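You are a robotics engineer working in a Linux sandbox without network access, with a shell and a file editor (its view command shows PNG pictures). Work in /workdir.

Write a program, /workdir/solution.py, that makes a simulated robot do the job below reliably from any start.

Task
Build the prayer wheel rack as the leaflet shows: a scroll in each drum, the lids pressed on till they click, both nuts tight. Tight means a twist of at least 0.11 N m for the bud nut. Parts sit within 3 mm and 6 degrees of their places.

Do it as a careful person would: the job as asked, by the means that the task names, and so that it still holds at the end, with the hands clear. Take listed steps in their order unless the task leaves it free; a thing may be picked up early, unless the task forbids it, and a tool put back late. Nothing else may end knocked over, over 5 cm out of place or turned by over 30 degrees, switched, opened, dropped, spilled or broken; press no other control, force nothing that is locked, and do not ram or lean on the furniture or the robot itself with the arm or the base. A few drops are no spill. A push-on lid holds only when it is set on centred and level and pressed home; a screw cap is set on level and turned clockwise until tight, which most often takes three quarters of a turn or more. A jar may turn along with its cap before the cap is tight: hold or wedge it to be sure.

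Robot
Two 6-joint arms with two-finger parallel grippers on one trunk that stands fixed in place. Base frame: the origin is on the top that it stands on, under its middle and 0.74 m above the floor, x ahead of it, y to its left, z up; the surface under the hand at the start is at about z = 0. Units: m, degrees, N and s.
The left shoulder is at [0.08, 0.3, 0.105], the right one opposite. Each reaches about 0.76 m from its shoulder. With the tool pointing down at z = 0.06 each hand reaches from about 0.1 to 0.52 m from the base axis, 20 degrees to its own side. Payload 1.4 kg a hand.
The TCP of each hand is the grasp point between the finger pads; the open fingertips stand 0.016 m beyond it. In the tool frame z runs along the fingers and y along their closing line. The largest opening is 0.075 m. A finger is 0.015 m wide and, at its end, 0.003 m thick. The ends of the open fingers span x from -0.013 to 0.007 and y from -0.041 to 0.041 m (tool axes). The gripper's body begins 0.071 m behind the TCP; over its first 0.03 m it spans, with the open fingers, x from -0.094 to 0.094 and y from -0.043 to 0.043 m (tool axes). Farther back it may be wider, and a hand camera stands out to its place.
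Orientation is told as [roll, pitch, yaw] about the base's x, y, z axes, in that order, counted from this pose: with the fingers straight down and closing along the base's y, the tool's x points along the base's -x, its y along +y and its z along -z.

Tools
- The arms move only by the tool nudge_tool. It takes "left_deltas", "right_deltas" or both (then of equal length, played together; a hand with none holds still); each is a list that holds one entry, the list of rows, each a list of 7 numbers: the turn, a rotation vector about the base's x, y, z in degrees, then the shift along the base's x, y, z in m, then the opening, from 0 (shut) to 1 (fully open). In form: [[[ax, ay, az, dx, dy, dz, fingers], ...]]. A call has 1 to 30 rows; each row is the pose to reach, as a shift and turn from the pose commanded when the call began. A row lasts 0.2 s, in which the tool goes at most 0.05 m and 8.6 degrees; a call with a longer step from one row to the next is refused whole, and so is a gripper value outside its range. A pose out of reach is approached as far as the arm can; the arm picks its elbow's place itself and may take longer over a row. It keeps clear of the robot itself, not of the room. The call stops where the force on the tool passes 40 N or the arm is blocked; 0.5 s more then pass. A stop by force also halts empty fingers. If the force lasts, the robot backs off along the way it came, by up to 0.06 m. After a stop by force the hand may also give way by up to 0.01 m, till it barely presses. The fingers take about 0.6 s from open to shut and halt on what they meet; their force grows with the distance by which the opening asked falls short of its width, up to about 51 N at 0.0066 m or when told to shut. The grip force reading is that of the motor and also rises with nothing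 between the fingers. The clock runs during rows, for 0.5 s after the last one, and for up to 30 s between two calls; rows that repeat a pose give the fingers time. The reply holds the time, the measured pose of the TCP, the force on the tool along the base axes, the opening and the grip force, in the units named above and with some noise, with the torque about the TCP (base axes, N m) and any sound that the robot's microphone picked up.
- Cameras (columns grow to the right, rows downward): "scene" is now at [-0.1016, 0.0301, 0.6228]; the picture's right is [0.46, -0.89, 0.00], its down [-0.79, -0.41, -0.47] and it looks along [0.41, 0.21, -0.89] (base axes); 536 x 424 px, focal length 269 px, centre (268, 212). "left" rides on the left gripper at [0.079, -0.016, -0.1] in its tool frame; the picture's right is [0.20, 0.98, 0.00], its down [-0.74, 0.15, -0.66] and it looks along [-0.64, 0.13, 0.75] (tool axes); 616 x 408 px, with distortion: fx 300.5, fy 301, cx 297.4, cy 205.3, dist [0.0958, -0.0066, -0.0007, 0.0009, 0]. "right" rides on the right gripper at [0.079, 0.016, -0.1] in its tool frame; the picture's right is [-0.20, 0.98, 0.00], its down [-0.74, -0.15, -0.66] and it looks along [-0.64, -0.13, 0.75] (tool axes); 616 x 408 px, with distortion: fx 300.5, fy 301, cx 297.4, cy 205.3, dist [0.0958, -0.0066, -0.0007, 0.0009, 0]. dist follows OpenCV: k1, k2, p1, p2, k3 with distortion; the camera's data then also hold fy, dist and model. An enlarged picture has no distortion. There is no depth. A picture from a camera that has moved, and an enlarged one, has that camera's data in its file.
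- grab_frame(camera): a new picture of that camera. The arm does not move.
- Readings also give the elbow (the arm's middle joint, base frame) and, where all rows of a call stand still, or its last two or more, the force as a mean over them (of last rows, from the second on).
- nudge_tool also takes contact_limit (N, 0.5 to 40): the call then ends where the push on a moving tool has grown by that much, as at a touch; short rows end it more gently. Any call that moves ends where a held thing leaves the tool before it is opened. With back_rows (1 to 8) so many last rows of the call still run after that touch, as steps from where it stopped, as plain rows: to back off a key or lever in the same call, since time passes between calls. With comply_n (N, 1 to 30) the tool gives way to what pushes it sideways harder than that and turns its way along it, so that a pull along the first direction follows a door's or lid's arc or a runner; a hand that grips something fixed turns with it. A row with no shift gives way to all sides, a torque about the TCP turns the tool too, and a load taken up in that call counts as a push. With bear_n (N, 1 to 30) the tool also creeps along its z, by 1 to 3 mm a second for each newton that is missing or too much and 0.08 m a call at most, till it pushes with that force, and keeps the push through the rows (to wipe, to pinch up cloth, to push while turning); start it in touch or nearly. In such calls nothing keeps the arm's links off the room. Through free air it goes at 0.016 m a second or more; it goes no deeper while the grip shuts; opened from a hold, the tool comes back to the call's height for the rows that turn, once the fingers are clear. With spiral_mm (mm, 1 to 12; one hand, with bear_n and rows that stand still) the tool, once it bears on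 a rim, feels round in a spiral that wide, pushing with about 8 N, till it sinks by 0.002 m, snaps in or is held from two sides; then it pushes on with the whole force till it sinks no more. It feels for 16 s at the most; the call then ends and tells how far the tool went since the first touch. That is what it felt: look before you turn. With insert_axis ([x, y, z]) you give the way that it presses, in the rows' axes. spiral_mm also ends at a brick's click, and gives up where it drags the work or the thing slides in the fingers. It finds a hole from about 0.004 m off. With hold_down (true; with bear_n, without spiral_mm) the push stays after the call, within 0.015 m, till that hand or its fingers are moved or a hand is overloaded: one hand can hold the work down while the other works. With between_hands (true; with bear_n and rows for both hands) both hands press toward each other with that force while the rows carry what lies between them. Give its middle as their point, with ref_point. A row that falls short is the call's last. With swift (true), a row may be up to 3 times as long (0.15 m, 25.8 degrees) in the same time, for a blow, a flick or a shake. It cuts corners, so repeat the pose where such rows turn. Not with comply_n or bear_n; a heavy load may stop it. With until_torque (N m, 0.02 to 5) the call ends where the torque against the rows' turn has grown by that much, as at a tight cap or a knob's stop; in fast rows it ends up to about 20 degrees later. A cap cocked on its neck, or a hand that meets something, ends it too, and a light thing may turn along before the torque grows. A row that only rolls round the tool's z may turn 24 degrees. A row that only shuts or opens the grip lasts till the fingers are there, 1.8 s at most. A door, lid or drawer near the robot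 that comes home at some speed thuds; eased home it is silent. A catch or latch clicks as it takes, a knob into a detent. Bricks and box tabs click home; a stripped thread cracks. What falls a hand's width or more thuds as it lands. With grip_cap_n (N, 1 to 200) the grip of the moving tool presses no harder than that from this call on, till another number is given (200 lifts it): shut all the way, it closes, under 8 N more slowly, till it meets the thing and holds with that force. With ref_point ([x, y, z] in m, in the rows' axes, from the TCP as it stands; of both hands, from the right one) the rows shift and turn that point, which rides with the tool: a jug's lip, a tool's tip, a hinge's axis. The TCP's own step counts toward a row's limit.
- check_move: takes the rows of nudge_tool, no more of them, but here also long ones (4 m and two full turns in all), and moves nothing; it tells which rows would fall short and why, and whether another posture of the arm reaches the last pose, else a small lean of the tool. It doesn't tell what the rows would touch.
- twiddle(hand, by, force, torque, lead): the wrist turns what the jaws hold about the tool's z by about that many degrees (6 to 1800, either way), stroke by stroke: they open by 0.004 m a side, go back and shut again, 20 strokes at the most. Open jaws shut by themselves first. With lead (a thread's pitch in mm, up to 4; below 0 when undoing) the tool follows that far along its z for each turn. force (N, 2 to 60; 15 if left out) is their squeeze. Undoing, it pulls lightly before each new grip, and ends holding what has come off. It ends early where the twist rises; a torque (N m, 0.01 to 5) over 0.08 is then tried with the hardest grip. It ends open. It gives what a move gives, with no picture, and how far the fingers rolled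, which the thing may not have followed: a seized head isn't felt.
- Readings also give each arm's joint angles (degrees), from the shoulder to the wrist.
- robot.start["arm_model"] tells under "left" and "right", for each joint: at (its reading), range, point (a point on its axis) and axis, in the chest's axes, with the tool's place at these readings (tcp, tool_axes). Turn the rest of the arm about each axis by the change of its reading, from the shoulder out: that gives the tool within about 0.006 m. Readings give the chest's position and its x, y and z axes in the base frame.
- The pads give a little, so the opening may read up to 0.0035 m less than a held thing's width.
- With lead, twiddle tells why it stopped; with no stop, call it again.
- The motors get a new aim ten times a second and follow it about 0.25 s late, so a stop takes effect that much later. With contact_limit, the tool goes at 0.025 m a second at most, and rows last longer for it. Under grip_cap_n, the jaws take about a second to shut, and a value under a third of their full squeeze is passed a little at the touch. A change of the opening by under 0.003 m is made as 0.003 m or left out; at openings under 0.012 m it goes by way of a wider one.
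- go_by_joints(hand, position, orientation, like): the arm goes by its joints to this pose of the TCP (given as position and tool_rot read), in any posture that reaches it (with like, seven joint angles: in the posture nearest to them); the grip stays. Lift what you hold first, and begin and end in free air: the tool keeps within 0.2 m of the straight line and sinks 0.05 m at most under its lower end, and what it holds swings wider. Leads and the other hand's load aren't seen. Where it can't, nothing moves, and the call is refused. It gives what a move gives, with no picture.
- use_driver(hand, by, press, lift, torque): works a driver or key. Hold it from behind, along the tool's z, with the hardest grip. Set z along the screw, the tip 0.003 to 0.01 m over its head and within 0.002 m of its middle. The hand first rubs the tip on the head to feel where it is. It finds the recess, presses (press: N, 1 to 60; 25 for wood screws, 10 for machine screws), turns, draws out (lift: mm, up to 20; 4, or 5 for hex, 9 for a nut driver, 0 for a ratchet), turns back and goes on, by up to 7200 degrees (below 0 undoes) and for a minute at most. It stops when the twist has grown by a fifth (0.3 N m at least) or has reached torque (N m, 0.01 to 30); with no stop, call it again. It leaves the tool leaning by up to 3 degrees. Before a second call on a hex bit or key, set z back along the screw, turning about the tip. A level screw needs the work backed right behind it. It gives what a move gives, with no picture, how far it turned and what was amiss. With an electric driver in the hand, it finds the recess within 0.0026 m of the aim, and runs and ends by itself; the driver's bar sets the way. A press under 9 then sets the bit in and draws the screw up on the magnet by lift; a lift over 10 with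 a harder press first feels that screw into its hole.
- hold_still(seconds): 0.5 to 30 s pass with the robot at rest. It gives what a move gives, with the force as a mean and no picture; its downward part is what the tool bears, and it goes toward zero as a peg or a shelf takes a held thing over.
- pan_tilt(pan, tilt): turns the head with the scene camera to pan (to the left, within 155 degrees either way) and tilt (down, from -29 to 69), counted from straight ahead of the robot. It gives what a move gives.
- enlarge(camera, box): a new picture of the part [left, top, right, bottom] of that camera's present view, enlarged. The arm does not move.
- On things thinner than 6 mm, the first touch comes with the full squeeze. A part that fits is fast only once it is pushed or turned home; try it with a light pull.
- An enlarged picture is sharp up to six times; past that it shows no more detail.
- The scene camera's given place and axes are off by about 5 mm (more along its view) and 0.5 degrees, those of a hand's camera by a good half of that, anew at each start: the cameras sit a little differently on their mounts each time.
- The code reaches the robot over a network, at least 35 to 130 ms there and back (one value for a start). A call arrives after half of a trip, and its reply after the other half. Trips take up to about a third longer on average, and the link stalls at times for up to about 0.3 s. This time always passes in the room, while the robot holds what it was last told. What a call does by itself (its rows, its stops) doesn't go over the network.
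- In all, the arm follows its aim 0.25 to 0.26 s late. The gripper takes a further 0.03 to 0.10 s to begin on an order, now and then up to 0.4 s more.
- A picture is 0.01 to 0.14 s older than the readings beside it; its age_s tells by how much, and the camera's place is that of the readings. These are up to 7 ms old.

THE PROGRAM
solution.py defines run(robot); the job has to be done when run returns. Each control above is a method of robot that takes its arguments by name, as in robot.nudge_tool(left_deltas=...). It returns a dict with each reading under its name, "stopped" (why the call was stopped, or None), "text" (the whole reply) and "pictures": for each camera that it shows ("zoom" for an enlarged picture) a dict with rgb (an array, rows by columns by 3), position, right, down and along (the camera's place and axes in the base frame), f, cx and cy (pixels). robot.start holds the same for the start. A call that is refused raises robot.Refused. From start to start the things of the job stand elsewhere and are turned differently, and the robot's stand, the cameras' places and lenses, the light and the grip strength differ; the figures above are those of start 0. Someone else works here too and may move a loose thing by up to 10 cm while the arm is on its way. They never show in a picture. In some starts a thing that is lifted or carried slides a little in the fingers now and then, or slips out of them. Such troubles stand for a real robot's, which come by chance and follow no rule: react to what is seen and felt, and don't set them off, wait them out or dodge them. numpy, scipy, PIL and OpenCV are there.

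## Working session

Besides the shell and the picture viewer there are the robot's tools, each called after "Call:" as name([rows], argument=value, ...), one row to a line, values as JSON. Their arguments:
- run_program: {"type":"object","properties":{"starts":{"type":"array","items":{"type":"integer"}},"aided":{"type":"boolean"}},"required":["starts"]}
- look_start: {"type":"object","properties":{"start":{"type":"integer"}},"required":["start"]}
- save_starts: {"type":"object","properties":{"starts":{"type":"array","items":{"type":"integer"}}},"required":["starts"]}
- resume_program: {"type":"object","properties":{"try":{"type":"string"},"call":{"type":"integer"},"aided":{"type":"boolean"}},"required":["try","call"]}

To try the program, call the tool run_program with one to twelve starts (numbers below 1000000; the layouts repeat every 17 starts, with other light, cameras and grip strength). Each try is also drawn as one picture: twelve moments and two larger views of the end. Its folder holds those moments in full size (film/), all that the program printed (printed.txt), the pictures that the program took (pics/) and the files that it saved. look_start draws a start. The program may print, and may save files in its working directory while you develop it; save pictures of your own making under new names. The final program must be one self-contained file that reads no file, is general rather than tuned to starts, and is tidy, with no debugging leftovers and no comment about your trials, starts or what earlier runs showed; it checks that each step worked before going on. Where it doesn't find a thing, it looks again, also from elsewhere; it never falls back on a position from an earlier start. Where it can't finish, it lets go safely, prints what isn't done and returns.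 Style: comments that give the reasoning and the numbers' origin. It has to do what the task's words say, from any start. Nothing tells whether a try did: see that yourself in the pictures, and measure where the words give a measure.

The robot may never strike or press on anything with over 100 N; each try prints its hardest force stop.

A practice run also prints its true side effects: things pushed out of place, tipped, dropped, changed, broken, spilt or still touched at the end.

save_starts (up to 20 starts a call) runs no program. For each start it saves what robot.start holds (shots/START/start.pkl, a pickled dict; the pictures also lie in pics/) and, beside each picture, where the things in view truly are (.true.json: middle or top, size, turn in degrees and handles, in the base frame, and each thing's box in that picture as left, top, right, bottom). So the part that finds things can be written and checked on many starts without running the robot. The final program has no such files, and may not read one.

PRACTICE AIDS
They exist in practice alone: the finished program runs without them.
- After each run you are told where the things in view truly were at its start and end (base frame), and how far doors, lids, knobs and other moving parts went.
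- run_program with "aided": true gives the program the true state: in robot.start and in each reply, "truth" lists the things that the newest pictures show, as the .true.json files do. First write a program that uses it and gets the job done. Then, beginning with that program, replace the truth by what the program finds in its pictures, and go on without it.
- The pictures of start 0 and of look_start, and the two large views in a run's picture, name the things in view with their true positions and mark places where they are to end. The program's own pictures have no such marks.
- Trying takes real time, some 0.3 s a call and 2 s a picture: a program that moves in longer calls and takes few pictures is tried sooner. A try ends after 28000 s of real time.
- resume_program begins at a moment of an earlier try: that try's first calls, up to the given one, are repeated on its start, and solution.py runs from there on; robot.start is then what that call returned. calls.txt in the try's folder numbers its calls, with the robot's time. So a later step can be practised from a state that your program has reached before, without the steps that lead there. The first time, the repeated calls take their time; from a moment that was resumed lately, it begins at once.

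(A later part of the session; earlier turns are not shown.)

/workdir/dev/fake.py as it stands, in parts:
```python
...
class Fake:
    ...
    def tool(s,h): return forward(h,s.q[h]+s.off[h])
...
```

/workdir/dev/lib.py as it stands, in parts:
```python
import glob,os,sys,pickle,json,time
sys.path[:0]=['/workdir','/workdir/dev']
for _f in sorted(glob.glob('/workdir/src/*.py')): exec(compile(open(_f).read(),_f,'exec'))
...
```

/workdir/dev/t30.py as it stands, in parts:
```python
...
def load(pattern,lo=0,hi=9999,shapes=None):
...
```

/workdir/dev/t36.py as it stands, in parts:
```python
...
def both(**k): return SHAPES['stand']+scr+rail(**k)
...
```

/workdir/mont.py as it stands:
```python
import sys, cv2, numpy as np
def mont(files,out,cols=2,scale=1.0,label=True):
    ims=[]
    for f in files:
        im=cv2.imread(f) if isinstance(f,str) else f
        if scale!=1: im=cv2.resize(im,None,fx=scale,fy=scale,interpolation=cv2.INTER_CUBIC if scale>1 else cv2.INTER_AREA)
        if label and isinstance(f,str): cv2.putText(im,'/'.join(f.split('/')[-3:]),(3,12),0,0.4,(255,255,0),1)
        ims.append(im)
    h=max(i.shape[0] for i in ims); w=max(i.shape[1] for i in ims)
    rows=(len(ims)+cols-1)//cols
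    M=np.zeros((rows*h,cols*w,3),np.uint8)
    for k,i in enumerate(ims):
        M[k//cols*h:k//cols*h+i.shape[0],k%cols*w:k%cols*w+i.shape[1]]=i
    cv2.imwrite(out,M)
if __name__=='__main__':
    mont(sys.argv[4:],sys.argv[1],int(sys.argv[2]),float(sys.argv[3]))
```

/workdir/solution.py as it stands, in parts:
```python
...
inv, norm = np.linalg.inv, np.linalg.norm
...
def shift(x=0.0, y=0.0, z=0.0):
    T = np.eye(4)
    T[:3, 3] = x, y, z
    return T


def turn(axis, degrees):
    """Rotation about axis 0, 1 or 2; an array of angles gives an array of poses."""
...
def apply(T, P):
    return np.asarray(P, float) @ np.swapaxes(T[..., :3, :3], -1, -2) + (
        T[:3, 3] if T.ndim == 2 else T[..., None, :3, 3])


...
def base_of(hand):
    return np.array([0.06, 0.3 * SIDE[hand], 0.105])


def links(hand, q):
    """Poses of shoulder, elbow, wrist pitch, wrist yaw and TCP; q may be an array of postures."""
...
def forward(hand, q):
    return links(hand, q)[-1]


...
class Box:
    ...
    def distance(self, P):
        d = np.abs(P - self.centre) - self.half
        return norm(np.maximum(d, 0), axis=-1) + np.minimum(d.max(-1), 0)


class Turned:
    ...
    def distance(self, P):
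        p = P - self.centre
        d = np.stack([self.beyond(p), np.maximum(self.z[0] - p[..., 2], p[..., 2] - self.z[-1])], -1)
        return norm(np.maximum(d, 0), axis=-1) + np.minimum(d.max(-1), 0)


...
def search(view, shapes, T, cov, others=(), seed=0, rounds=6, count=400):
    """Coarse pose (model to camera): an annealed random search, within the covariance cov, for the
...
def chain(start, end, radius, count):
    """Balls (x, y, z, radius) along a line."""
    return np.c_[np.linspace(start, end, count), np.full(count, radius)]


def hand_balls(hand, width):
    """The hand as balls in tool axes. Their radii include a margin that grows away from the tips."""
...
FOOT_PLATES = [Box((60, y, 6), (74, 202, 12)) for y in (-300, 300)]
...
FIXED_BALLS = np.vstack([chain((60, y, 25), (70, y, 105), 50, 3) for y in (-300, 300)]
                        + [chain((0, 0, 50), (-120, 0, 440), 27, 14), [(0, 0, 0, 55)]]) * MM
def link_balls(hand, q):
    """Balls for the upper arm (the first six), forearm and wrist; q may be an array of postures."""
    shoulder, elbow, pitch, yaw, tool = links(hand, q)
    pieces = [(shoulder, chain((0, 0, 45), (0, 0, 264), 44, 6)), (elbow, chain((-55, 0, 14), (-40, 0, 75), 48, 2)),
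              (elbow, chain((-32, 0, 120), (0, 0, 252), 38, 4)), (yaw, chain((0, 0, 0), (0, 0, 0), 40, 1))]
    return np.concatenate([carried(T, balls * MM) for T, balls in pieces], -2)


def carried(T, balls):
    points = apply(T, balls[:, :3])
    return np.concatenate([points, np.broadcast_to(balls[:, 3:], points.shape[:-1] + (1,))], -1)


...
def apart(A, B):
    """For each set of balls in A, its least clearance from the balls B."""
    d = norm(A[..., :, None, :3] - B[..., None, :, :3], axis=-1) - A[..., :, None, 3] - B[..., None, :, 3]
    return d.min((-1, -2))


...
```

Call:
run_program(starts=[1,3], aided=true)

```text
start 1: the program ran to its end; ended at 250 s after 1461 calls; force stops 0; side effects: none; picture: runs/024_start1/film.png
truly, at the start (base frame, m): wheel stand middle [0.276, 0.07, 0.066], turned -90.0 degrees; wheel drum middle [0.201, 0.335, 0.024], turned -49.0 degrees; paper scroll middle [0.401, 0.543, 0.019], turned 147.0 degrees; bearing bush middle [0.118, 0.113, 0.005], turned 10.0 degrees; wheel drum middle [0.11, 0.483, 0.024], turned 135.0 degrees; paper scroll middle [0.273, -0.276, 0.019], turned 119.0 degrees; bearing bush middle [0.126, -0.015, 0.005], turned -129.0 degrees; wheel drum middle [0.198, -0.161, 0.024], turned 4.0 degrees; paper scroll middle [0.202, -0.349, 0.019], turned 65.0 degrees; top rail middle [0.195, 0.059, 0.008], turned -89.0 degrees; drum lid middle [0.375, 0.128, 0.013], turned -180.0 degrees; drum lid middle [0.334, -0.166, 0.013], turned -34.0 degrees; drum lid middle [0.517, -0.254, 0.013], turned -170.0 degrees; bud nut middle [0.408, 0.439, 0.014], turned -23.0 degrees; bud nut middle [0.403, -0.193, 0.014], turned -98.0 degrees; lid middle [0.545, -0.53, 0.104], turned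 -90.0 degrees
truly, at the end (base frame, m): wheel stand middle [0.276, 0.07, 0.066], turned -90.0 degrees; wheel drum middle [0.201, 0.335, 0.024], turned -49.0 degrees; paper scroll middle [0.401, 0.543, 0.019], turned 147.0 degrees; bearing bush middle [0.118, 0.113, 0.005], turned 10.0 degrees; paper scroll middle [0.273, -0.276, 0.019], turned 119.0 degrees; bearing bush middle [0.126, -0.015, 0.005], turned -129.0 degrees; wheel drum middle [0.198, -0.161, 0.024], turned 4.0 degrees; paper scroll middle [0.202, -0.349, 0.019], turned 65.0 degrees; top rail middle [0.195, 0.059, 0.008], turned -89.0 degrees; drum lid middle [0.375, 0.128, 0.013], turned -180.0 degrees; drum lid middle [0.334, -0.166, 0.013], turned -34.0 degrees; drum lid middle [0.517, -0.254, 0.013], turned -170.0 degrees; bud nut middle [0.408, 0.439, 0.014], turned -23.0 degrees; bud nut middle [0.403, -0.193, 0.014], turned -98.0 degrees; lid middle [0.545, -0.53, 0.104], turned -90.0 degrees; cinnabar jar middle [0.545, -0.53, 0.054], turned -90.0 degrees

start 3: the program ran to its end; ended at 177 s after 1459 calls; force stops 0; side effects: none; picture: runs/024_start3/film.png
truly, at the start (base frame, m): wheel stand middle [0.297, -0.235, 0.066], turned -90.0 degrees; bearing bush middle [0.376, -0.192, 0.005], turned 137.0 degrees; wheel drum middle [0.355, -0.027, 0.024], turned -137.0 degrees; paper scroll middle [0.342, 0.115, 0.019], turned -10.0 degrees; bearing bush middle [0.435, -0.002, 0.005], turned -71.0 degrees; wheel drum middle [0.469, -0.187, 0.024], turned 49.0 degrees; paper scroll middle [0.096, -0.165, 0.019], turned 37.0 degrees; bearing bush middle [0.171, -0.484, 0.005], turned -59.0 degrees; wheel drum middle [0.101, -0.489, 0.024], turned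 -111.0 degrees; paper scroll middle [0.409, -0.489, 0.019], turned 164.0 degrees; top rail middle [0.207, -0.225, 0.008], turned -95.0 degrees; drum lid middle [0.171, 0.084, 0.013], turned 148.0 degrees; drum lid middle [0.357, -0.587, 0.013], turned -15.0 degrees; drum lid middle [0.252, -0.664, 0.013], turned -65.0 degrees; bud nut middle [0.057, -0.061, 0.014], turned 114.0 degrees; bud nut middle [0.15, -0.672, 0.014], turned 157.0 degrees
truly, at the end (base frame, m): wheel stand middle [0.297, -0.235, 0.066], turned -90.0 degrees; bearing bush middle [0.376, -0.192, 0.005], turned 137.0 degrees; wheel drum middle [0.355, -0.027, 0.024], turned -137.0 degrees; paper scroll middle [0.342, 0.115, 0.019], turned -10.0 degrees; bearing bush middle [0.435, -0.002, 0.005], turned -71.0 degrees; wheel drum middle [0.469, -0.187, 0.024], turned 49.0 degrees; paper scroll middle [0.096, -0.165, 0.019], turned 37.0 degrees; wheel drum middle [0.101, -0.489, 0.024], turned -111.0 degrees; paper scroll middle [0.409, -0.489, 0.019], turned 164.0 degrees; top rail middle [0.207, -0.225, 0.008], turned -95.0 degrees; drum lid middle [0.171, 0.084, 0.013], turned 148.0 degrees; drum lid middle [0.357, -0.587, 0.013], turned -15.0 degrees; drum lid middle [0.252, -0.664, 0.013], turned -65.0 degrees; bud nut middle [0.057, -0.061, 0.014], turned 114.0 degrees; bud nut middle [0.15, -0.672, 0.014], turned 157.0 degrees
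```

```bash
cd /workdir; cat dev/lib.py | head -20; cat > dev/t40.py <<'EOF'
import sys,re,pickle,collections
sys.path.insert(0,'/workdir')
from solution import *
D=sum([pickle.load(open(f'/workdir/runs/024_start{s}/probe.pkl','rb')) for s in (1,3)],[])
c=collections.Counter(re.sub(r'[\d.]+','#',re.sub(r'row [\d, ]+\(','(',t)) for *_,t in D)
for k,v in c.most_common(12): print(v,k)
short=[]; data=[]
for hand,w,Q,t in D:
    m=re.search(r'\(row (\d+): (.*?); short by ([\d.]+) m and ([\d.]+)',t)
    if not m: data.append((hand,w,Q[-1],None,Q[4:])); continue
    k=int(m[1])-1
    if 'body' in m[2] and k>5: data.append((hand,w,Q[k-1],Q[k],Q[4:k])); short.append((float(m[3]),float(m[4])))
print(len(data),sum(d[3] is not None for d in data)); short=np.array(short); print(np.percentile(short,[0,5,50,95],axis=0))
pickle.dump(data,open('/tmp/self.pkl','wb'))
rows=[]
for hand,w,a,b,_ in data:
    q=a if b is None else b
    H=carried(forward(hand,q),hand_balls(hand,w)); L=link_balls(hand,q); both=np.vstack([H,L[6:]])
    col=FIXED_BALLS[3:6] if hand=='left' else FIXED_BALLS[:3]
    g=[apart(H,L[:5]),apart(both,col),apart(both,FIXED_BALLS[6:-1]),apart(both,FIXED_BALLS[-1:]),min((s.distance(both[:,:3])-both[:,3]).min() for s in FOOT_PLATES)]
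    rows.append([b is not None]+g)
rows=np.array(rows); hit=rows[:,0]>0; G=rows[:,1:]*1000
for k,n in enumerate(['upper','column','post','postfoot','plate']):
    s=hit&(G.argmin(1)==k); print(n,'hits',s.sum(),np.percentile(G[s,k],[0,5,25,50,75,95,100]) if s.any() else '', 'free min',np.percentile(G[~hit,k],[0,1,5]))
EOF
python dev/t40.py
```

```text
import glob,os,sys,pickle,json,time
sys.path[:0]=['/workdir','/workdir/dev']
for _f in sorted(glob.glob('/workdir/src/*.py')): exec(compile(open(_f).read(),_f,'exec'))
exec(open('/workdir/dev/hooks.py').read())
from mont import mont
from scipy.spatial import cKDTree
np.set_printoptions(linewidth=220,precision=3,suppress=True)
def adjoint(T):
    R,t=T[:3,:3],T[:3,3]; A=np.zeros((6,6)); A[:3,:3]=A[3:,3:]=R; A[3:,:3]=np.cross(t,R.T).T; return A
def camcov(T,rot,mm):
    A=adjoint(inv(T)); return A@spread(rot,mm)@A.T
def draw(view,shapes,T,others=(),k=2,im=None,col=(0,255,0),gamma=1):
    if im is None: im=cv2.resize((255*(cv2.cvtColor(view.picture['rgb'],cv2.COLOR_RGB2BGR)/255.)**gamma).astype(np.uint8),None,fx=k,fy=k,interpolation=cv2.INTER_CUBIC)
    P,M,C=outline(shapes,T,others); uv,n,g,ok=in_pixels(view,T,P,M)
    for p in uv[ok]: cv2.circle(im,tuple(int(x) for x in np.round(((p+.5)*k-.5)*8)),7,col,-1,cv2.LINE_AA,3)
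    return im
def refine(make,dims,free,obs,iters=6,minshare=0.35,prior=0.05):
    """obs: list of [view,T,cov,T0,others]"""
    dims=dict(dims)
    for it in range(iters):
1129 every row is in reach
459 right hand would fall short: (row #: the arm would meet the robot's body; short by # m and # degrees; no clear posture reaches the last pose from here)
432 left hand would fall short: (row #: the arm would meet the robot's body; short by # m and # degrees; no clear posture reaches the last pose from here)
86 right hand would fall short: (row #: the arm would meet the robot's body; short by # m and # degrees; another posture of the arm reaches the last pose)
67 left hand would fall short: (row #: the arm would meet the robot's body; short by # m and # degrees; another posture of the arm reaches the last pose)
58 right hand would fall short: (row #: the arm would meet the robot's body; short by # m and # degrees; no clear posture reaches the last pose from here; it does with the tool turned by [-#, #, #] degrees about the base axes)
55 left hand would fall short: (row #: the arm would meet the robot's body; short by # m and # degrees; no clear posture reaches the last pose from here; it does with the tool turned by [-#, #, -#] degrees about the base axes)
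47 right hand would fall short: (row #: the arm would meet the robot's body; short by # m and # degrees; no clear posture reaches the last pose from here; it does with the tool turned by [-#, #, -#] degrees about the base axes)
45 left hand would fall short: (row #: the arm would meet the robot's body; short by # m and # degrees; no clear posture reaches the last pose from here; it does with the tool turned by [-#, #, #] degrees about the base axes)
44 left hand would fall short: (row #: the arm would meet the robot's body; short by # m and # degrees; no clear posture reaches the last pose from here; it does with the tool turned by [#, #, -#] degrees about the base axes)
41 left hand would fall short: (row #: the arm would meet the robot's body; short by # m and # degrees; no clear posture reaches the last pose from here; it does with the tool turned by [#, #, #] degrees about the base axes)
41 right hand would fall short: (row #: the arm would meet the robot's body; short by # m and # degrees; no clear posture reaches the last pose from here; it does with the tool turned by [#, #, -#] degrees about the base axes)
2422 1293
[[0.003 0.   ]
 [0.003 0.   ]
 [0.006 0.   ]
 [0.011 2.   ]]
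upper hits 302 [-27.53  -24.223 -19.494 -14.111  -4.061  13.031  31.658] free min [-18.8    -4.999  10.44 ]
column hits 395 [-17.997 -11.506  -2.645   3.906   8.824  24.576  48.922] free min [-16.471   0.154   9.689]
post hits 225 [-22.788 -16.832  -5.479   3.911  11.397  33.502  70.105] free min [-11.26   -1.116  14.623]
postfoot hits 189 [-28.212 -12.197   0.041   3.872   8.937  22.106  87.813] free min [-15.922  12.782  32.229]
plate hits 182 [-8.326 -2.502  8.462 16.359 24.88  37.892 50.157] free min [-11.71    7.009  23.689]
```

```bash
cd /workdir; cat > dev/t41.py <<'EOF'
import sys,re,pickle,collections
sys.path.insert(0,'/workdir')
from solution import *
from scipy.optimize import least_squares
D=sum([pickle.load(open(f'/workdir/runs/024_start{s}/probe.pkl','rb')) for s in (1,3)],[])
S=[] # mirrored to the left arm: q, width, target (mm) or nan (free)
for hand,w,Q,t in D:
    Q=Q*([1]*6 if hand=='left' else [-1,1,1,1,-1,-1])
    m=re.search(r'\(row (\d+): (.*?); short by ([\d.]+) m and ([\d.]+)',t)
    if not m: S+=[(Q[-1],w,np.nan)]; continue
    k=int(m[1])-1
    if 'body' in m[2] and k>5: S+=[(Q[k],w,-float(m[3])*1000),(Q[k-1],w,np.nan)]
Q=np.array([s[0] for s in S]); W=np.array([s[1] for s in S]); Y=np.array([s[2] for s in S]); hit=np.isfinite(Y)
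L=links('left',Q); sh,el,pi,ya,tool=L; base=shift(*base_of('left'))@turn(2,Q[:,0])
def seg(P,a,b):
    d=b-a; t=np.clip(((P-a)*d).sum(-1)/(d*d).sum(-1),0,1); return norm(P-a-t[...,None]*d,axis=-1)
ws=np.unique(np.round(W,3)); F={w:hand_balls('left',w)[:-33] for w in ws}
FB=np.array([F[w][::2] for w in np.round(W,3)])*1000
p0=dict(ef=0,bx0=-84,bx1=-4,by=36,bz=-84,br=17,mx=-44,mz0=-120,mz1=-165,mr=38,sx0=15,sz0=-125,sr=12,cx=89,cy=-16,cz=-111,cr=25,wr=40,
 colz=60,colr=50,hx=20,hz=0,hy=20,hr=45,ux=0,uz0=45,ur=44,uy=5,px=37,py=101,pz=12,pm=5,fz=20,fr=55,mx0=0,mx1=-120,mar=27,fx=0)
names=list(p0)
def model(v,full=False):
    p=type('P',(),dict(zip(names,v)))
    parts=[np.vstack([chain((x,-p.by,p.bz),(x,p.by,p.bz),p.br,5) for x in np.linspace(p.bx0,p.bx1,5)]),chain((p.mx,0,p.mz0),(p.mx,0,p.mz1),p.mr,3),chain((p.sx0,0,p.sz0),(65,0,-115),p.sr,4),np.array([(p.cx,p.cy,p.cz,p.cr)]),np.array([(-44,0,-166.2,p.wr)])]
    B=np.concatenate([FB+[0,0,0,p.ef]]+[np.broadcast_to(b,(len(Q),)+b.shape) for b in parts],1); grp=np.concatenate([np.full(n,i) for i,n in enumerate([FB.shape[1]]+[len(b) for b in parts])])
    P=apply(tool,B[...,:3]/1000)*1000; r=B[...,3]
    loc=lambda T: apply(inv(T),P/1000)*1000
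    A=np.array; Pb=loc(base); Ps=loc(sh); Ps[...,1]=np.maximum(np.abs(Ps[...,1])-p.uy,0)
    d=np.abs(P-[60,300,0])-[p.px,p.py,p.pz]
    G=[seg(P,A([60,300,0]),A([60,300,p.colz]))-p.colr,seg(Pb,A([p.hx,-p.hy,p.hz]),A([p.hx,p.hy,p.hz]))-p.hr,seg(Ps,A([p.ux,0,p.uz0]),A([p.ux,0,264]))-p.ur,norm(np.maximum(d,0),axis=-1)+np.minimum(d.max(-1),0)-p.pm,
       seg(P,A([p.fx,0,-50]),A([p.fx,0,p.fz]))-p.fr,seg(P,A([p.mx0,0,50]),A([p.mx1,0,440]))-p.mar]
    G=np.stack(G,1)-r[:,None]
    if full: k=G.reshape(len(Q),-1).argmin(1); return G.min((1,2)),k//G.shape[2],grp[k%G.shape[2]]
    return G.min((1,2))
v0=np.array(list(p0.values()),float)
def res(v):
    g=model(v); return np.r_[np.where(hit,g-np.nan_to_num(Y),np.minimum(g+3,0)),(v-v0)*0.15]
if __name__=='__main__':
    o=least_squares(res,v0,loss='soft_l1',f_scale=3,diff_step=None,x_scale=5,max_nfev=25)
    print({n:round(x,1) for n,x in zip(names,o.x.tolist())}); pickle.dump(o.x,open('/tmp/selffit.pkl','wb'))
    g,b,h=model(o.x,True); e=g-Y
    print('hits err',np.percentile(e[hit],[0,1,5,25,50,75,95,99,100]),'free',np.percentile(g[~hit],[0,1,5]))
    for i,bn in enumerate(['column','housing','upper','plate','foot','mast']):
        for j,hn in enumerate(['finger','bar','motor','stalk','camera','wrist']):
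            s=hit&(b==i)&(h==j)
            if s.sum()>3: print(bn,hn,s.sum(),np.percentile(e[s],[0,5,50,95,100]))
EOF
time python dev/t41.py
```

```text
{'ef': 9.1, 'bx0': -90.0, 'bx1': 5.0, 'by': 36.4, 'bz': -66.6, 'br': 15.0, 'mx': -44.0, 'mz0': -120.0, 'mz1': -165.0, 'mr': 38.0, 'sx0': 15.3, 'sz0': -125.5, 'sr': 8.4, 'cx': 87.8, 'cy': -19.6, 'cz': -110.1, 'cr': 22.2, 'wr': 52.4, 'colz': 60.2, 'colr': 40.4, 'hx': 10.3, 'hz': -4.5, 'hy': 0.1, 'hr': 50.8, 'ux': -9.2, 'uz0': 34.4, 'ur': 37.5, 'uy': 6.1, 'px': 16.1, 'py': 84.8, 'pz': 39.9, 'pm': 19.7, 'fz': 24.9, 'fr': 70.3, 'mx0': 16.0, 'mx1': -148.3, 'mar': 20.5, 'fx': -25.3}
hits err [-19.513  -9.814  -5.441  -1.995   0.868   4.022  34.33  101.789 142.201] free [-22.785 -10.162  -6.172]
housing finger 177 [-7.271 -4.581  1.357 10.279 20.13 ]
housing bar 70 [-6.527 -5.433  0.077  9.298 14.696]
housing stalk 5 [-0.111  0.143  1.164  6.031  6.83 ]
housing camera 115 [-5.014 -3.28   0.254  6.671  8.87 ]
upper camera 159 [ -5.933  -3.728   0.586   8.161 111.7  ]
plate finger 256 [-19.513  -4.674   0.838  12.397  43.476]
plate bar 12 [ 2.2    2.427 13.093 28.753 34.991]
plate camera 23 [-7.245 -5.247  0.394  5.336  6.332]
foot finger 219 [-19.217  -8.951   1.373  88.197 142.201]
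foot bar 58 [-12.018  -8.875   1.426  92.729 134.713]
foot camera 49 [-15.571  -7.2     4.841 111.08  140.523]
mast finger 52 [-7.401 -4.98   0.82  14.595 71.052]
mast bar 44 [-6.051 -5.513  1.896 33.758 77.482]
mast camera 42 [-7.082 -4.854 -0.329 12.644 61.833]
mast wrist 6 [-1.917 -1.079 10.04  37.73  40.323]
real	1m41.843s
user	1m33.304s
sys	0m9.348s
```

```bash
cd /workdir; cat > dev/t42.py <<'EOF'
from t41 import *
v=pickle.load(open('/tmp/selffit.pkl','rb')); g,b,h=model(v,True); e=g-Y
np.set_printoptions(precision=0,linewidth=200,suppress=True)
o=np.flatnonzero(hit&(e>25)); print(len(o))
import cv2
for i in o[::4]: print(Q[i],tool[i,:3,3]*1000,'wrist',ya[i,:3,3]*1000,'cam',apply(tool[i],[.089,-.016,-.111])*1000,round(e[i]),b[i],h[i],round(W[i]*1000))
EOF
cd dev; python t42.py
```

```text
77
[-93.  36.  82.  51.  25.  66.] [  71. -149.   15.] wrist [  39. -134.  183.] cam [ -53. -109.   74.] 43 4 4 45
[ -68.   24.  101.   65.  -21. -114.] [163. -24.  15.] wrist [188. -25. 185.] cam [289. -10.  82.] 77 5 1 45
[-100.   -1.  124.   74.   22.  -52.] [124. 119.  90.] wrist [ 18.  72. 217.] cam [143. 145. 230.] 31 5 1 45
[ -73.   -2.  106.   86.  -25. -110.] [101.  62. 130.] wrist [135.  62. 299.] cam [230.  76. 190.] 71 5 0 75
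[-90.  37.  89.  35.  49.  65.] [ 161. -164.   15.] wrist [  62. -136.  152.] cam [  20. -141.   14.] 66 4 4 75
[-86.  45.  67.  56.  15.  49.] [ 108. -179.   15.] wrist [  96. -171.  186.] cam [  -0. -122.   90.] 63 4 4 20
[-80.  59.  40.  72.  -6. -34.] [ 150. -191.   15.] wrist [ 144. -203.  186.] cam [181. -87. 108.] 142 4 0 45
[ -82.  -20.  139.   64.  -17. -100.] [ 78. 133.  40.] wrist [ 84. 133. 212.] cam [196. 146. 121.] 27 3 0 45
[-116.  -11.  142.   51.    5.  -67.] [ 35. 124.  15.] wrist [-24. 127. 177.] cam [114. 135. 133.] 26 4 0 20
[-80.  37.  83.  32. -10. -17.] [ 134. -193.   15.] wrist [ 142. -150.  181.] cam [141. -60.  67.] 92 4 4 45
[-82.  64.  32.  84.   0. -22.] [ 138. -159.   15.] wrist [ 127. -203.  181.] cam [146. -70. 126.] 112 2 4 20
[-94.  48.  69.  75.  20. -56.] [125. -94.  15.] wrist [  30. -144.  150.] cam [150. -63. 152.] 38 4 0 45
[-82.  49.  60.  66. -22. -76.] [ 107. -180.   15.] wrist [ 129. -171.  185.] cam [ 218. -119.   83.] 96 4 0 75
[-82.  47.  63.  69.   4.  74.] [  93. -156.   15.] wrist [ 124. -160.  184.] cam [  -5. -159.  119.] 100 4 1 45
[-82.  54.  51.  75.   5.  85.] [ 101. -182.   15.] wrist [ 130. -181.  184.] cam [   4. -203.  118.] 118 4 1 45
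[-102.  -16.  145.   52.    6.  -77.] [ 84. 132.  15.] wrist [ 23. 132. 176.] cam [161. 148. 135.] 27 4 1 20
[-78.  57.  45.  76.   2.  52.] [ 126. -168.   15.] wrist [ 159. -185.  183.] cam [  35. -141.  122.] 99 4 4 75
[-88.  35.  84.  50.  27.  67.] [ 115. -142.   15.] wrist [  75. -128.  182.] cam [ -15. -115.   69.] 44 4 4 75
[-80.  40.  77.  62. -36. -89.] [  79. -140.   15.] wrist [ 139. -129.  176.] cam [210. -98.  53.] 58 4 0 75
[ -73.    5.  125.   58.  -24. -109.] [106.  54.  15.] wrist [137.  54. 184.] cam [234.  70.  78.] 29 5 1 45
```

```bash
cd /workdir/dev; python - <<'EOF'
s=open('t41.py').read()
s=s.replace("FB=np.array([F[w][::2] for w in np.round(W,3)])*1000","FB=np.array([F[w][(np.arange(len(F[w]))//2)%2==0] for w in np.round(W,3)])*1000")
s=s.replace("d=np.abs(P-[60,300,0])-[p.px,p.py,p.pz]","d=np.abs(np.abs(P)*[0,1,0]+P*[1,0,1]-[60,300,0])-[p.px,p.py,p.pz]; Pm=np.abs(P)*[0,1,0]+P*[1,0,1]")
s=s.replace("seg(P,A([60,300,0]),A([60,300,p.colz]))","seg(Pm,A([60,300,0]),A([60,300,p.colz]))")
s=s.replace("""    G=np.stack(G,1)-r[:,None]
""","""    G=np.stack(G,1)-r[:,None]
    FA=apply(el,chain((p.ax0,0,0),(p.ax1,0,252),0,8)[:,:3]/1000)*1000; fa=(seg(FA,A([p.mx0,0,50]),A([p.mx1,0,440]))-p.mar-p.ar).min(1)
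    G=np.concatenate([G,np.broadcast_to(fa[:,None,None],(len(Q),1,G.shape[2]))],1)
""")
s=s.replace(",fx=0)",",fx=0,ax0=-55,ax1=0,ar=38)").replace("'foot','mast']","'foot','mast','fore']")
s=s.replace("def res(v):","v1=v0.copy()\nimport os\nif os.path.exists('/tmp/selffit.pkl'): w_=pickle.load(open('/tmp/selffit.pkl','rb')); v1[:len(w_)]=w_\ndef res(v):").replace("least_squares(res,v0,","least_squares(res,v1,")
open('t41.py','w').write(s)
EOF
time python t41.py; python t42.py | head -20
```

```text
{'ef': 7.2, 'bx0': -94.6, 'bx1': 4.0, 'by': 41.2, 'bz': -66.0, 'br': 9.9, 'mx': -44.0, 'mz0': -120.0, 'mz1': -165.0, 'mr': 38.0, 'sx0': 15.3, 'sz0': -125.5, 'sr': 5.6, 'cx': 87.7, 'cy': -19.9, 'cz': -110.0, 'cr': 19.8, 'wr': 52.4, 'colz': 60.2, 'colr': 36.5, 'hx': 8.3, 'hz': -6.0, 'hy': 0.0, 'hr': 54.6, 'ux': -8.3, 'uz0': 34.7, 'ur': 39.0, 'uy': 6.2, 'px': 15.8, 'py': 86.4, 'pz': 41.9, 'pm': 19.7, 'fz': 27.4, 'fr': 62.3, 'mx0': 16.1, 'mx1': -150.0, 'mar': 23.1, 'fx': -15.7, 'ax0': -54.0, 'ax1': 2.1, 'ar': 46.2}
hits err [-16.323  -8.199  -5.181  -1.734   0.733   3.46   11.757  32.573  76.332] free [-19.189  -9.914  -5.775]
housing finger 194 [-5.616 -4.18   0.863  6.19  15.992]
housing bar 60 [-8.901 -6.529 -0.204  6.063 23.86 ]
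housing stalk 4 [-0.845 -0.654  0.913  1.606  1.643]
housing camera 114 [-4.091 -2.969  0.7    5.943  9.318]
upper camera 154 [-5.451 -3.639  0.544  8.25  11.105]
plate finger 307 [-16.323  -6.165   0.554  11.114  43.496]
plate bar 21 [-3.281 -0.646  6.102 22.665 33.457]
plate camera 25 [-6.033 -4.802  0.785  7.636  8.982]
foot finger 159 [-11.838  -5.239   0.745  13.608  42.568]
foot bar 56 [-10.019  -8.837   1.362  16.085  34.372]
foot camera 21 [-14.844 -10.146   2.114   5.863   6.962]
mast finger 48 [-8.065 -4.331  0.666 16.108 69.855]
mast bar 67 [-7.963 -6.526  2.924 32.129 76.332]
mast camera 45 [-7.058 -5.962 -0.131  8.875 12.777]
mast wrist 6 [-4.311 -3.481  7.668 35.521 38.193]
fore finger 7 [-3.132 -2.302 -0.093  8.33   9.552]
22
[ -82.   32.   87.   64.  -18. -100.] [108. -96.  15.] wrist [119. -96. 187.] cam [228. -82.  92.] 43 4 0 45
[ -73.   -2.  106.   86.  -25. -110.] [101.  62. 130.] wrist [135.  62. 299.] cam [230.  76. 190.] 70 5 0 75
[ -82.  -20.  139.   64.  -17. -100.] [ 78. 133.  40.] wrist [ 84. 133. 212.] cam [196. 146. 121.] 27 3 0 45
[ -83.  -16.  137.   61.  -12. -100.] [ 92. 116.  40.] wrist [ 83. 117. 212.] cam [202. 128. 130.] 29 3 0 74
[-102.  -16.  145.   52.    6.  -77.] [ 84. 132.  15.] wrist [ 23. 132. 176.] cam [161. 148. 135.] 28 3 0 20
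[-89. -15. 120.  77. -42. -92.] [-17.  98. 130.] wrist [ 63.  97. 282.] cam [124. 113. 152.] 31 5 1 20
real	1m57.080s
user	1m48.971s
sys	0m9.999s
```

```bash
cd /workdir; for s in 105 108 112; do echo == $s; grep -E "held nut|gauge|threaded nut|ERR nut|SEATED nut|STROKE" runs/022_start$s/log.txt | grep -v "'yaw'" | sed 's/  */ /g; s/\[ /[/g; s/ stand \[.*//' | head -n 14 | cut -c1-130; grep -c " stroke " runs/022_start$s/log.txt; grep "fit nut [lr]" runs/022_start$s/log.txt | awk '{n[$6]++; s+=$8} END {print n["OK"], n["BAD"], s/NR}'; done; grep -E "twist|stroke h" runs/022_start108/log.txt | sed 's/  */ /g' | awk '{printf "%s ", $3=="twist"? $5 : "\nH" $5 " "$7" :"}' | cut -c1-100
```

```text
== 105
 576 554.1 held nut [0.49 -2.24 0.01 -0.89 0.39 0.4 ]
 585 565.5 gauge [0.75 -0.35 -0.19 -0.66 2.4 0.2 ]
 585 565.5 ERR nut view -0.3 lat -1.0 up -0.2 dist 134 | z 0.0 true [295. -132. 135.]
 585 565.5 gauged [0.64 -0.24 -0.18 -0.52 2.36 0.04] [-0.0216 -0.0075 -0.0196]
 585 565.5 ERR nut view -0.1 lat -1.0 up -0.2 dist 135 | z -0.1 true [295. -132. 135.]
 592 571.0 ERR nut view -0.2 lat -1.9 up -0.3 dist 135 | z -0.2 true [296. -106. 151.]
 595 573.1 threaded nut 0 0 [0.22 -0.52 -0.21 -1.04 -0.31 -3. ]
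 595 573.1 ERR nut view -0.1 lat -2.5 up 0.2 dist 135 | z 0.2 true [297. -107. 141.]
 599 575.6 SEATED nut 128 True [127.69 -0.26 127.31]
 599 575.6 ERR nut view 0.9 lat -2.6 up 0.1 dist 135 | z -0.4 true [297. -107. 141.]
 600 577.7 STROKE right cost 2.04 [-322.5 -472.5] tilt 20
32
89 29 0.527373
== 108
 512 498.3 held nut [-0.45 -3.57 -0.01 -0.6 -0.07 0.72]
 521 505.9 gauge [-0.64 -0.82 0.3 -0.13 1.18 1.98]
 521 505.9 ERR nut view -2.0 lat -0.2 up 0.8 dist 133 | z 1.8 true [287. 402. 136.]
 521 505.9 gauged [-0.59 -0.44 0.3 1.6 1.46 0.14] [0.0296 -0.0044 -0.0396]
 521 505.9 ERR nut view 0.4 lat -0.1 up 0.5 dist 134 | z 0.2 true [287. 402. 136.]
 531 513.1 ERR nut view -0.9 lat 0.2 up 1.0 dist 134 | z 1.3 true [288. 426. 148.]
 534 514.9 threaded nut 0 0 [-0.69 -0.71 -0.17 -1.03 2.2 0.64]
 534 514.9 ERR nut view -1.2 lat -0.2 up 0.9 dist 134 | z 1.4 true [286. 426. 145.]
 540 518.4 ERR nut view -1.1 lat 0.1 up 1.7 dist 134 | z 2.0 true [289. 428. 148.]
 543 520.1 threaded nut 2 0 [-0.53 -0.58 -0.04 1.19 -1.1 -3.31]
 543 520.1 ERR nut view -0.8 lat 0.2 up 1.2 dist 134 | z 1.5 true [290. 427. 141.]
 547 523.1 SEATED nut 128 True [128.49 -0.92 128.21]
 547 523.1 ERR nut view -1.3 lat 0.0 up 1.3 dist 133 | z 1.8 true [290. 427. 141.]
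 548 525.0 STROKE left cost 1.85 [-322.5 -502.5] tilt 10
26
128 9 0.666861
== 112
 531 532.1 held nut [-0.33 -0.32 -0. -1.27 0.31 1.83]
 540 541.3 gauge [-1.1 -8.24 -0.42 2.39 -1.05 2.03]
 540 541.3 ERR nut view -1.6 lat -0.9 up 1.0 dist 136 | z 1.6 true [335. -30. 135.]
 540 541.3 gauged [-0.08 -1.37 -0.49 3.13 -1.17 0.5 ] [0.0479 -0.02 -0.0144]
 540 541.3 ERR nut view 1.1 lat -0.9 up 0.7 dist 138 | z 0.2 true [335. -30. 135.]
 550 549.1 ERR nut view -0.7 lat -1.1 up 0.1 dist 138 | z 0.4 true [333. -57. 151.]
 553 551.1 threaded nut 0 0 [-0.49 -0.64 0.41 0.14 -0.91 -2.82]
 553 551.1 ERR nut view -1.1 lat -1.7 up -0.0 dist 138 | z 0.4 true [334. -57. 141.]
 557 553.8 SEATED nut -128 True [-128. -0.63 128.15]
 557 553.8 ERR nut view -1.2 lat -1.6 up -0.1 dist 137 | z 0.4 true [334. -57. 141.]
 558 555.9 STROKE right cost 1.95 [-330. -480.] tilt 20
 738 837.8 held nut [-0.33 -4.4 0. -1.47 -0.41 2.21]
 832 892.5 held nut [-0.42 -4.4 0. -1.18 -0.31 2.13]
 926 946.3 held nut [-0.34 -4.4 -0. -1.38 -0.2 2.18]
32
103 12 0.649043
0.019 0.059 0.019 0.038 
H6.5 0.038 : 0.115 0.032 0.088 
H5.8 0.038 : 0.065 0.057 
H5.4 0.038 : 0.088 0.057 
H4.9 0.038 : 0.071 0.088 
H4.4 0.038 : 0.069 0.095 
H3.4 0.038 : 0.086 0.075 
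H3.2 0.038 : 0.119 0.062 0.029 
H2.8 0.038 : 0.082 0.061 
H2.3 0.038 : 0.116 0.095 0.084 
H1.7 0.038 : 0.052 0.042 
H1.3 0.038 : 0.089 0.060 
H0.8 0.038 : 0.113 0.097 
H0.3 0.038 : 0.164 0.205 0.235 0.199 0.160 0.264 
```

```bash
cd /workdir; cat dev/fake.py; ls fake | head; ls shots | tr '\n' ' '; grep -l "choose" dev/t*.py; cat dev/t27.py
```

```text
"""offline stand-in: python fake.py START  (kinematics, flat pictures, no forces)"""
import sys,os,pickle,json,glob,time
exec(compile(open('/workdir/solution.py').read(),'/workdir/solution.py','exec'))
COL={'red':(120,35,38),'gold':(190,140,35),'plain':(150,105,25),'copper':(165,80,45),'steel':(150,150,150),'black':(45,45,45),None:(45,45,45),'white':(225,225,220)}
def layout(s):
    f='/workdir/dev/layouts.json'; L=json.load(open(f)) if os.path.exists(f) else {}
    if str(s%17) in L: return L[str(s%17)]
    T={}
    for f in glob.glob(f'/workdir/shots/{s%17}/pics/*.true.json'):
        for t in json.load(open(f))['things']: T[(t['name'],tuple(t['centre']))]=t
    back={v:k for k,v in NAMES.items()}
    return [(back[t['name']],*t['centre'][:2],t['yaw']) for t in T.values() if t['name'] in back]
class Fake:
    class Refused(Exception): pass
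    def __init__(s,n):
        s.S=S=pickle.load(open(f'/workdir/shots/{n%17}/start.pkl','rb')); s.rng=np.random.default_rng(n); s.clock=0; s.head=S['head pan, tilt']
        s.things=[dict(name=k,T=shift(x,y)@turn(2,yaw),held=None) for k,x,y,yaw in layout(n)]; s.q,s.cmd,s.off,s.w,s.lens={},{},{},{},{}
        for h in SIDE:
            T=shift(*S[h+'_position']); T[:3,:3]=Rotation.from_euler('xyz',S[h+'_tool_rot'],degrees=True).as_matrix(); T=T@DOWN
            s.cmd[h]=T; s.q[h]=inverse(h,T); s.off[h]=s.rng.normal(size=6)*1.5; s.w[h]=0.075; s.lens[h]=inv(T)@View(S['pictures'][h]).told
        s.scene0=View(S['pictures']['scene']).told; s.h0=s.headT()
        s.start=s.reply(); s.start['pictures']={c:s.render(c) for c in('left','right','scene')}
    def headT(s): return shift(-0.15,0,0.6)@turn(2,s.head[0])@turn(1,s.head[1])
    def tool(s,h): return forward(h,s.q[h]+s.off[h])
    def reply(s,text='',stopped=None):
        r=dict(stopped=stopped,text=text,clock=s.clock,pictures={}); r['head pan, tilt']=s.head
        for h,sd in SIDE.items():
            a=s.q[h]; T=forward(h,a); r[h+'_position']=T[:3,3].round(4); r[h+'_tool_rot']=Rotation.from_matrix((T@DOWN)[:3,:3]).as_euler('xyz',degrees=True).round(1)
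            r[h+'_joint angles']=np.round([-sd*a[0],a[1],0,a[2],a[3],sd*a[4]+90,sd*a[5]],1); r[h+'_gripper_width']=s.w[h]; r[h+'_gripper_force']=0
            for k in('ft_force','torque','mean force'): r[h+'_'+k]=[0,0,0]
        return r
    def pose(s,t): return s.tool(t['held'])@t['T'] if t['held'] else t['T']
    def render(s,c,box=None):
        p=dict(s.S['pictures'][c]); H,W=p['rgb'].shape[:2]
        if c=='scene': told=s.headT()@inv(s.h0)@s.scene0; cam=told@step(np.r_[.005,-.004,.003,.003,.002,.005])
        else: told=forward(c,s.q[c])@s.lens[c]; cam=s.tool(c)@s.lens[c]@step(np.r_[.003,0,.002,.001,-.002,.003])
        if box:
            assert 0<=box[0]<box[2]<=W and 0<=box[1]<box[3]<=H,box
            k=W/(box[2]-box[0]); p.update(f=p['f']*k,fy=p['f']*k,cx=(p['cx']-box[0])*k,cy=(p['cy']-box[1])*k,dist=[0]*5)
        p.update(position=told[:3,3],right=told[:3,0],down=told[:3,1],along=told[:3,2])
        v=View({**p,'rgb':p['rgb'][:8,:8]}); im=np.empty((H*3,W*3,3),np.uint8); im[:]=(185,145,102); items=[]
        def add(T,shapes):
            for sh in shapes:
                if isinstance(sh,Wedge): P=sh.corners.reshape(-1,3)
                elif isinstance(sh,Box): P=sh.centre+np.array(list(itertools.product((-1,1),repeat=3)))*(sh.half-sh.bevel*.3)
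                else: P=sh.outline(inv(T)[:3,3])[0]
                P=apply(T,P)
                if len(P)>2 and P[:,2].min()>0.012:
                    z=norm(P.mean(0))+(0.15 if isinstance(sh,Box) and sh.half[0]>.1 and sh.half[1]>.03 else 0)-(0.02 if isinstance(sh,Ring) else 0)
                    items.append((z,P,(90,40,15) if isinstance(sh,Ring) else COL[sh.colour]))
        for t in s.things: add(inv(cam)@s.pose(t),SHAPES[t['name']])
        for h in SIDE: add(inv(cam)@s.tool(h),finger_shapes(s.w[h])[:8])
        for z,P,col in sorted(items,key=lambda i:-i[0]): cv2.fillConvexPoly(im,cv2.convexHull(np.clip((v.project(P)*3+1)*16,-3e5,3e5).astype(np.int32)),col,cv2.LINE_8,4)
        p['rgb']=cv2.resize(im,(W,H),interpolation=cv2.INTER_AREA); return p
    def grab_frame(s,camera): return dict(stopped=None,text='',pictures={camera:s.render(camera)})
    def enlarge(s,camera,box): return dict(stopped=None,text='',pictures={'zoom':s.render(camera,box)})
    def pan_tilt(s,pan,tilt): s.head=[pan,tilt]; s.clock+=1.5; return s.reply()
    def hold_still(s,seconds): s.clock+=seconds; return s.reply()
    def check_move(s,**k): return dict(stopped=None,text='every row is in reach')
    def go_by_joints(s,hand,position,orientation,like=None):
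        T=shift(*position); T[:3,:3]=Rotation.from_euler('xyz',orientation,degrees=True).as_matrix(); s.aim(hand,T@DOWN); return s.reply()
    def aim(s,h,T):
        c=inverse(h,T); assert room_in_joints(c)>-0.1,c
        s.cmd[h]=T; L=LAG*s.rng.uniform(.9,1.1,6); s.q[h]=np.clip(s.q[h],c-L,c+L)
    def nudge_tool(s,left_deltas=None,right_deltas=None,**k):
        for h,rows in(('left',left_deltas),('right',right_deltas)):
            if not rows: continue
            rows=np.array(rows[0]); assert 1<=len(rows)<=30 and np.isfinite(rows).all(); T0=s.cmd[h]
            for r in rows:
                T=T0.copy(); T[:3,3]+=r[3:6]; T[:3,:3]=Rotation.from_rotvec(r[:3],degrees=True).as_matrix()@T0[:3,:3]; d=gap(s.cmd[h],T)
                assert norm(d[3:])<=.05 and norm(d[:3])<=np.radians(8.6),d
                s.aim(h,T); s.fingers(h,r[6]*OPEN); s.clock+=.2
        s.clock+=.6; return s.reply('click' if k.get('bear_n') else '')
    def fingers(s,h,w):
        held=[t for t in s.things if t['held']==h]
        if held:
            t=held[0]; K=KINDS[t['name']]
            if w>K.width:
                T=s.pose(t); t['held']=None; st=[t for t in s.things if t['name']=='stand'][0]['T']; L=inv(st)@T; x=min(K.places,key=lambda x:abs(x*MM-L[0,3]))
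                if norm(L[:2,3]-[x*MM,0])<.004 and L[2,3]<K.tip: t['T']=st@shift(x*MM,0,K.seat); print('seated',t['name'],x,'off',(L[:3,3]-[x*MM,0,K.seat])*1000)
                else: t['T']=shift(*T[:2,3])@turn(2,heading(T[:3,0])); print('put',t['name'],T[:3,3])
                s.w[h]=w
            return
        s.w[h]=w
        for t in s.things:
            K=KINDS.get(t['name'])
            if K and w<K.width and not t['held']:
                p=apply(inv(t['T'])@s.tool(h),K.pad)
                if abs(p[1])<.012 and abs(p[0])<(.14 if K.name=='rail' else .008) and 0<p[2]<K.height+.005:
                    t['T']=inv(s.tool(h))@t['T']; t['T'][1,3]-=apply(t['T'],p[2]*UP)[1]; t['held']=h; s.w[h]=K.width; return
if __name__=='__main__':
    n=int(sys.argv[1]); os.makedirs(f'/workdir/fake/{n}',exist_ok=True); os.chdir(f'/workdir/fake/{n}'); t=time.time()
    R=Fake(n); run(R); print('clock',round(R.clock),'calls',DEV.calls,'real',round(time.time()-t))
1
0 1 10 11 12 13 14 15 16 2 3 4 5 6 7 8 9 exec(open('/workdir/dev/lib.py').read())
L=pickle.load(open('runs/008_start1/log.pkl','rb'))
def drum(R=25,B=26,a=1.8,b=7.6,c=40.4,d=46.2,H=48,bore=22.7,e=0.5):
    return [Turned([(R-e,0),(R,e),(R,H)],"copper",bore=bore)]+[Turned([(R,z-.9),(B,z+.5),(B,y-.5),(R,y+.9)],"copper",bore=bore) for z,y in((a,b),(c,d))]+[Ring(bore,H)]
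obs=[]
for f in sorted(glob.glob('runs/012_start1/fits/*drum*.pkl')):
    pic,name,prior,T,cov,oth,share,good=pickle.load(open(f,'rb'))
    if not good: continue
    pic['rgb']=cv2.imdecode(pic['rgb'],1); v=View(pic)
    obs.append([v,T,spread(3,10),T,[(p,SHAPES[s] if isinstance(s,str) else finger_shapes(s)) for p,s in oth]])
obs=obs[::2]
for i in (30,32):
    r=L[i][1]; full=View(list(L[i][2]['pictures'].values())[0]); z=View(list(L[i+1][2]['pictures'].values())[0])
    best=None
    for xy in ((0.201,0.335),(0.11,0.483)):
        prior=inv(full.told)@shift(*xy); cov=camcov(prior,3,10)+spread(1,10); oth=[(inv(full.told)@read_pose(r,'left'),finger_shapes(r['left_gripper_width']))]
        for seed in range(3):
            o=fit(full,drum(),search(full,drum(),prior,cov,oth,seed),prior,cov,oth)
            if best is None or o[2]*o[3]>best[2]*best[3]: best=o
    print(best[2:]); obs.append([z,best[0],spread(3,10),best[0],oth]); obs.append([full,best[0],spread(3,10),best[0],oth])
d=refine(drum,dict(R=25,B=26,a=1.8,b=7.6,c=40.4,d=46.2,H=48,bore=22.7,e=.5),['B','a','b','c','d','H','bore'],obs,prior=1)
ims=[]
for o in (obs[-4],obs[-2],obs[1],obs[3]):
    F=fit(o[0],drum(**d),o[1],o[3],o[2],o[4]); print(F[2:]); im=cv2.resize(o[0].picture['rgb'][:408,:,::-1],None,fx=1.2,fy=1.2); Fl=fit.last
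    for p,w in zip(o[0].project(apply(F[0],Fl['P'])),Fl['w']): cv2.circle(im,tuple(int(x) for x in np.round(((p+.5)*1.2-.5)*8)),7,(0,255,0) if w>.5 else (255,0,255),-1,cv2.LINE_AA,3)
    ims.append(im)
cv2.imwrite('/tmp/m.png',np.vstack([np.hstack(ims[:2]),np.hstack(ims[2:])]))
```

```bash
cd /workdir; cat runs/022_*/log.txt | awk '$3=="SEATED"{n[$4" "$6]++} END{for(k in n) print k,n[k]}' | sort | tr '\n' ';'; echo; for k in bush drum scroll lid rail; do echo -n "$k: "; cat runs/022_*/log.txt | grep -B1 "SEATED $k" | grep "fit $k" | awk '{printf "%s/%s ", $8,$10}'; echo; done; for k in bush drum scroll lid rail; do echo -n "$k z: "; cat runs/022_*/log.txt | grep "SEATED $k .* True" | tr -d '[]' | awk '{printf "%.1f ", $NF}'; echo; done; cat runs/022_*/log.txt | grep threaded | awk '{n[$4" "$5" "$6]++} END{for(k in n) print k,n[k]}' | sort | tr '\n' ';'; echo; grep -h "press" runs/022_*/log.txt | grep snap | awk '{printf "%s ",$4}'; echo; cat runs/022_*/log.txt | awk '$3=="fit" && $5!="scene" {n[$4]++; s[$4]+=$8; if($6=="BAD") b[$4]++} END{for(k in n) print k,n[k],b[k],s[k]/n[k]}'
```

```text
bush True 20;drum False 1;drum True 12;lid True 11;nut True 4;rail True 3;scroll True 12;
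bush: 0.87/71 0.86/71 0.87/71 0.80/71 0.83/71 0.86/72 0.83/71 0.75/72 0.87/72 0.60/72 0.38/36 0.85/71 0.85/71 0.87/71 0.84/71 0.88/72 0.86/71 0.87/71 0.85/71 0.88/71 
drum: 0.58/208 0.61/206 0.45/202 0.50/206 0.61/208 0.62/179 0.63/200 0.67/206 0.58/150 0.58/189 0.62/207 0.65/210 0.63/205 
scroll: 0.60/32 0.64/34 0.60/28 0.60/33 0.64/32 0.63/29 0.58/31 0.68/28 0.69/20 0.65/31 0.57/32 0.62/32 
lid: 0.59/109 0.65/109 0.69/108 0.66/106 0.60/106 0.64/106 0.67/104 0.58/106 0.58/89 0.65/108 0.69/105 
rail: 0.87/124 0.86/103 0.81/142 
bush z: 25.8 26.2 25.9 26.1 26.3 26.2 26.4 26.1 25.9 26.0 25.7 26.0 26.1 26.0 26.1 26.1 25.6 26.2 26.1 25.8 
drum z: 34.2 34.5 34.6 34.5 34.5 34.5 35.2 33.7 34.8 34.7 34.5 34.4 
scroll z: 38.5 38.6 46.5 38.3 38.3 38.5 37.5 38.0 38.0 38.0 38.1 38.2 
lid z: 76.8 76.8 76.7 76.7 76.7 76.7 77.0 77.1 76.5 76.7 76.7 
rail z: 106.4 106.1 105.9 
bush 0 0 21;bush 2 0 1;drum 0 0 13;lid 0 0 12;nut 0 0 4;nut 2 0 1;rail 0 0 3;rail 2 0 2;scroll 0 0 12;
20 20 20 20 26 20 14 20 26 14 26 
stand 508 4 0.742539
drum 280 6 0.651786
nut 375 50 0.618
lid 231 11 0.715455
rail 37  0.832973
scroll 251 3 0.795657
bush 698 50 0.77861
fingers 24  0.893333
```

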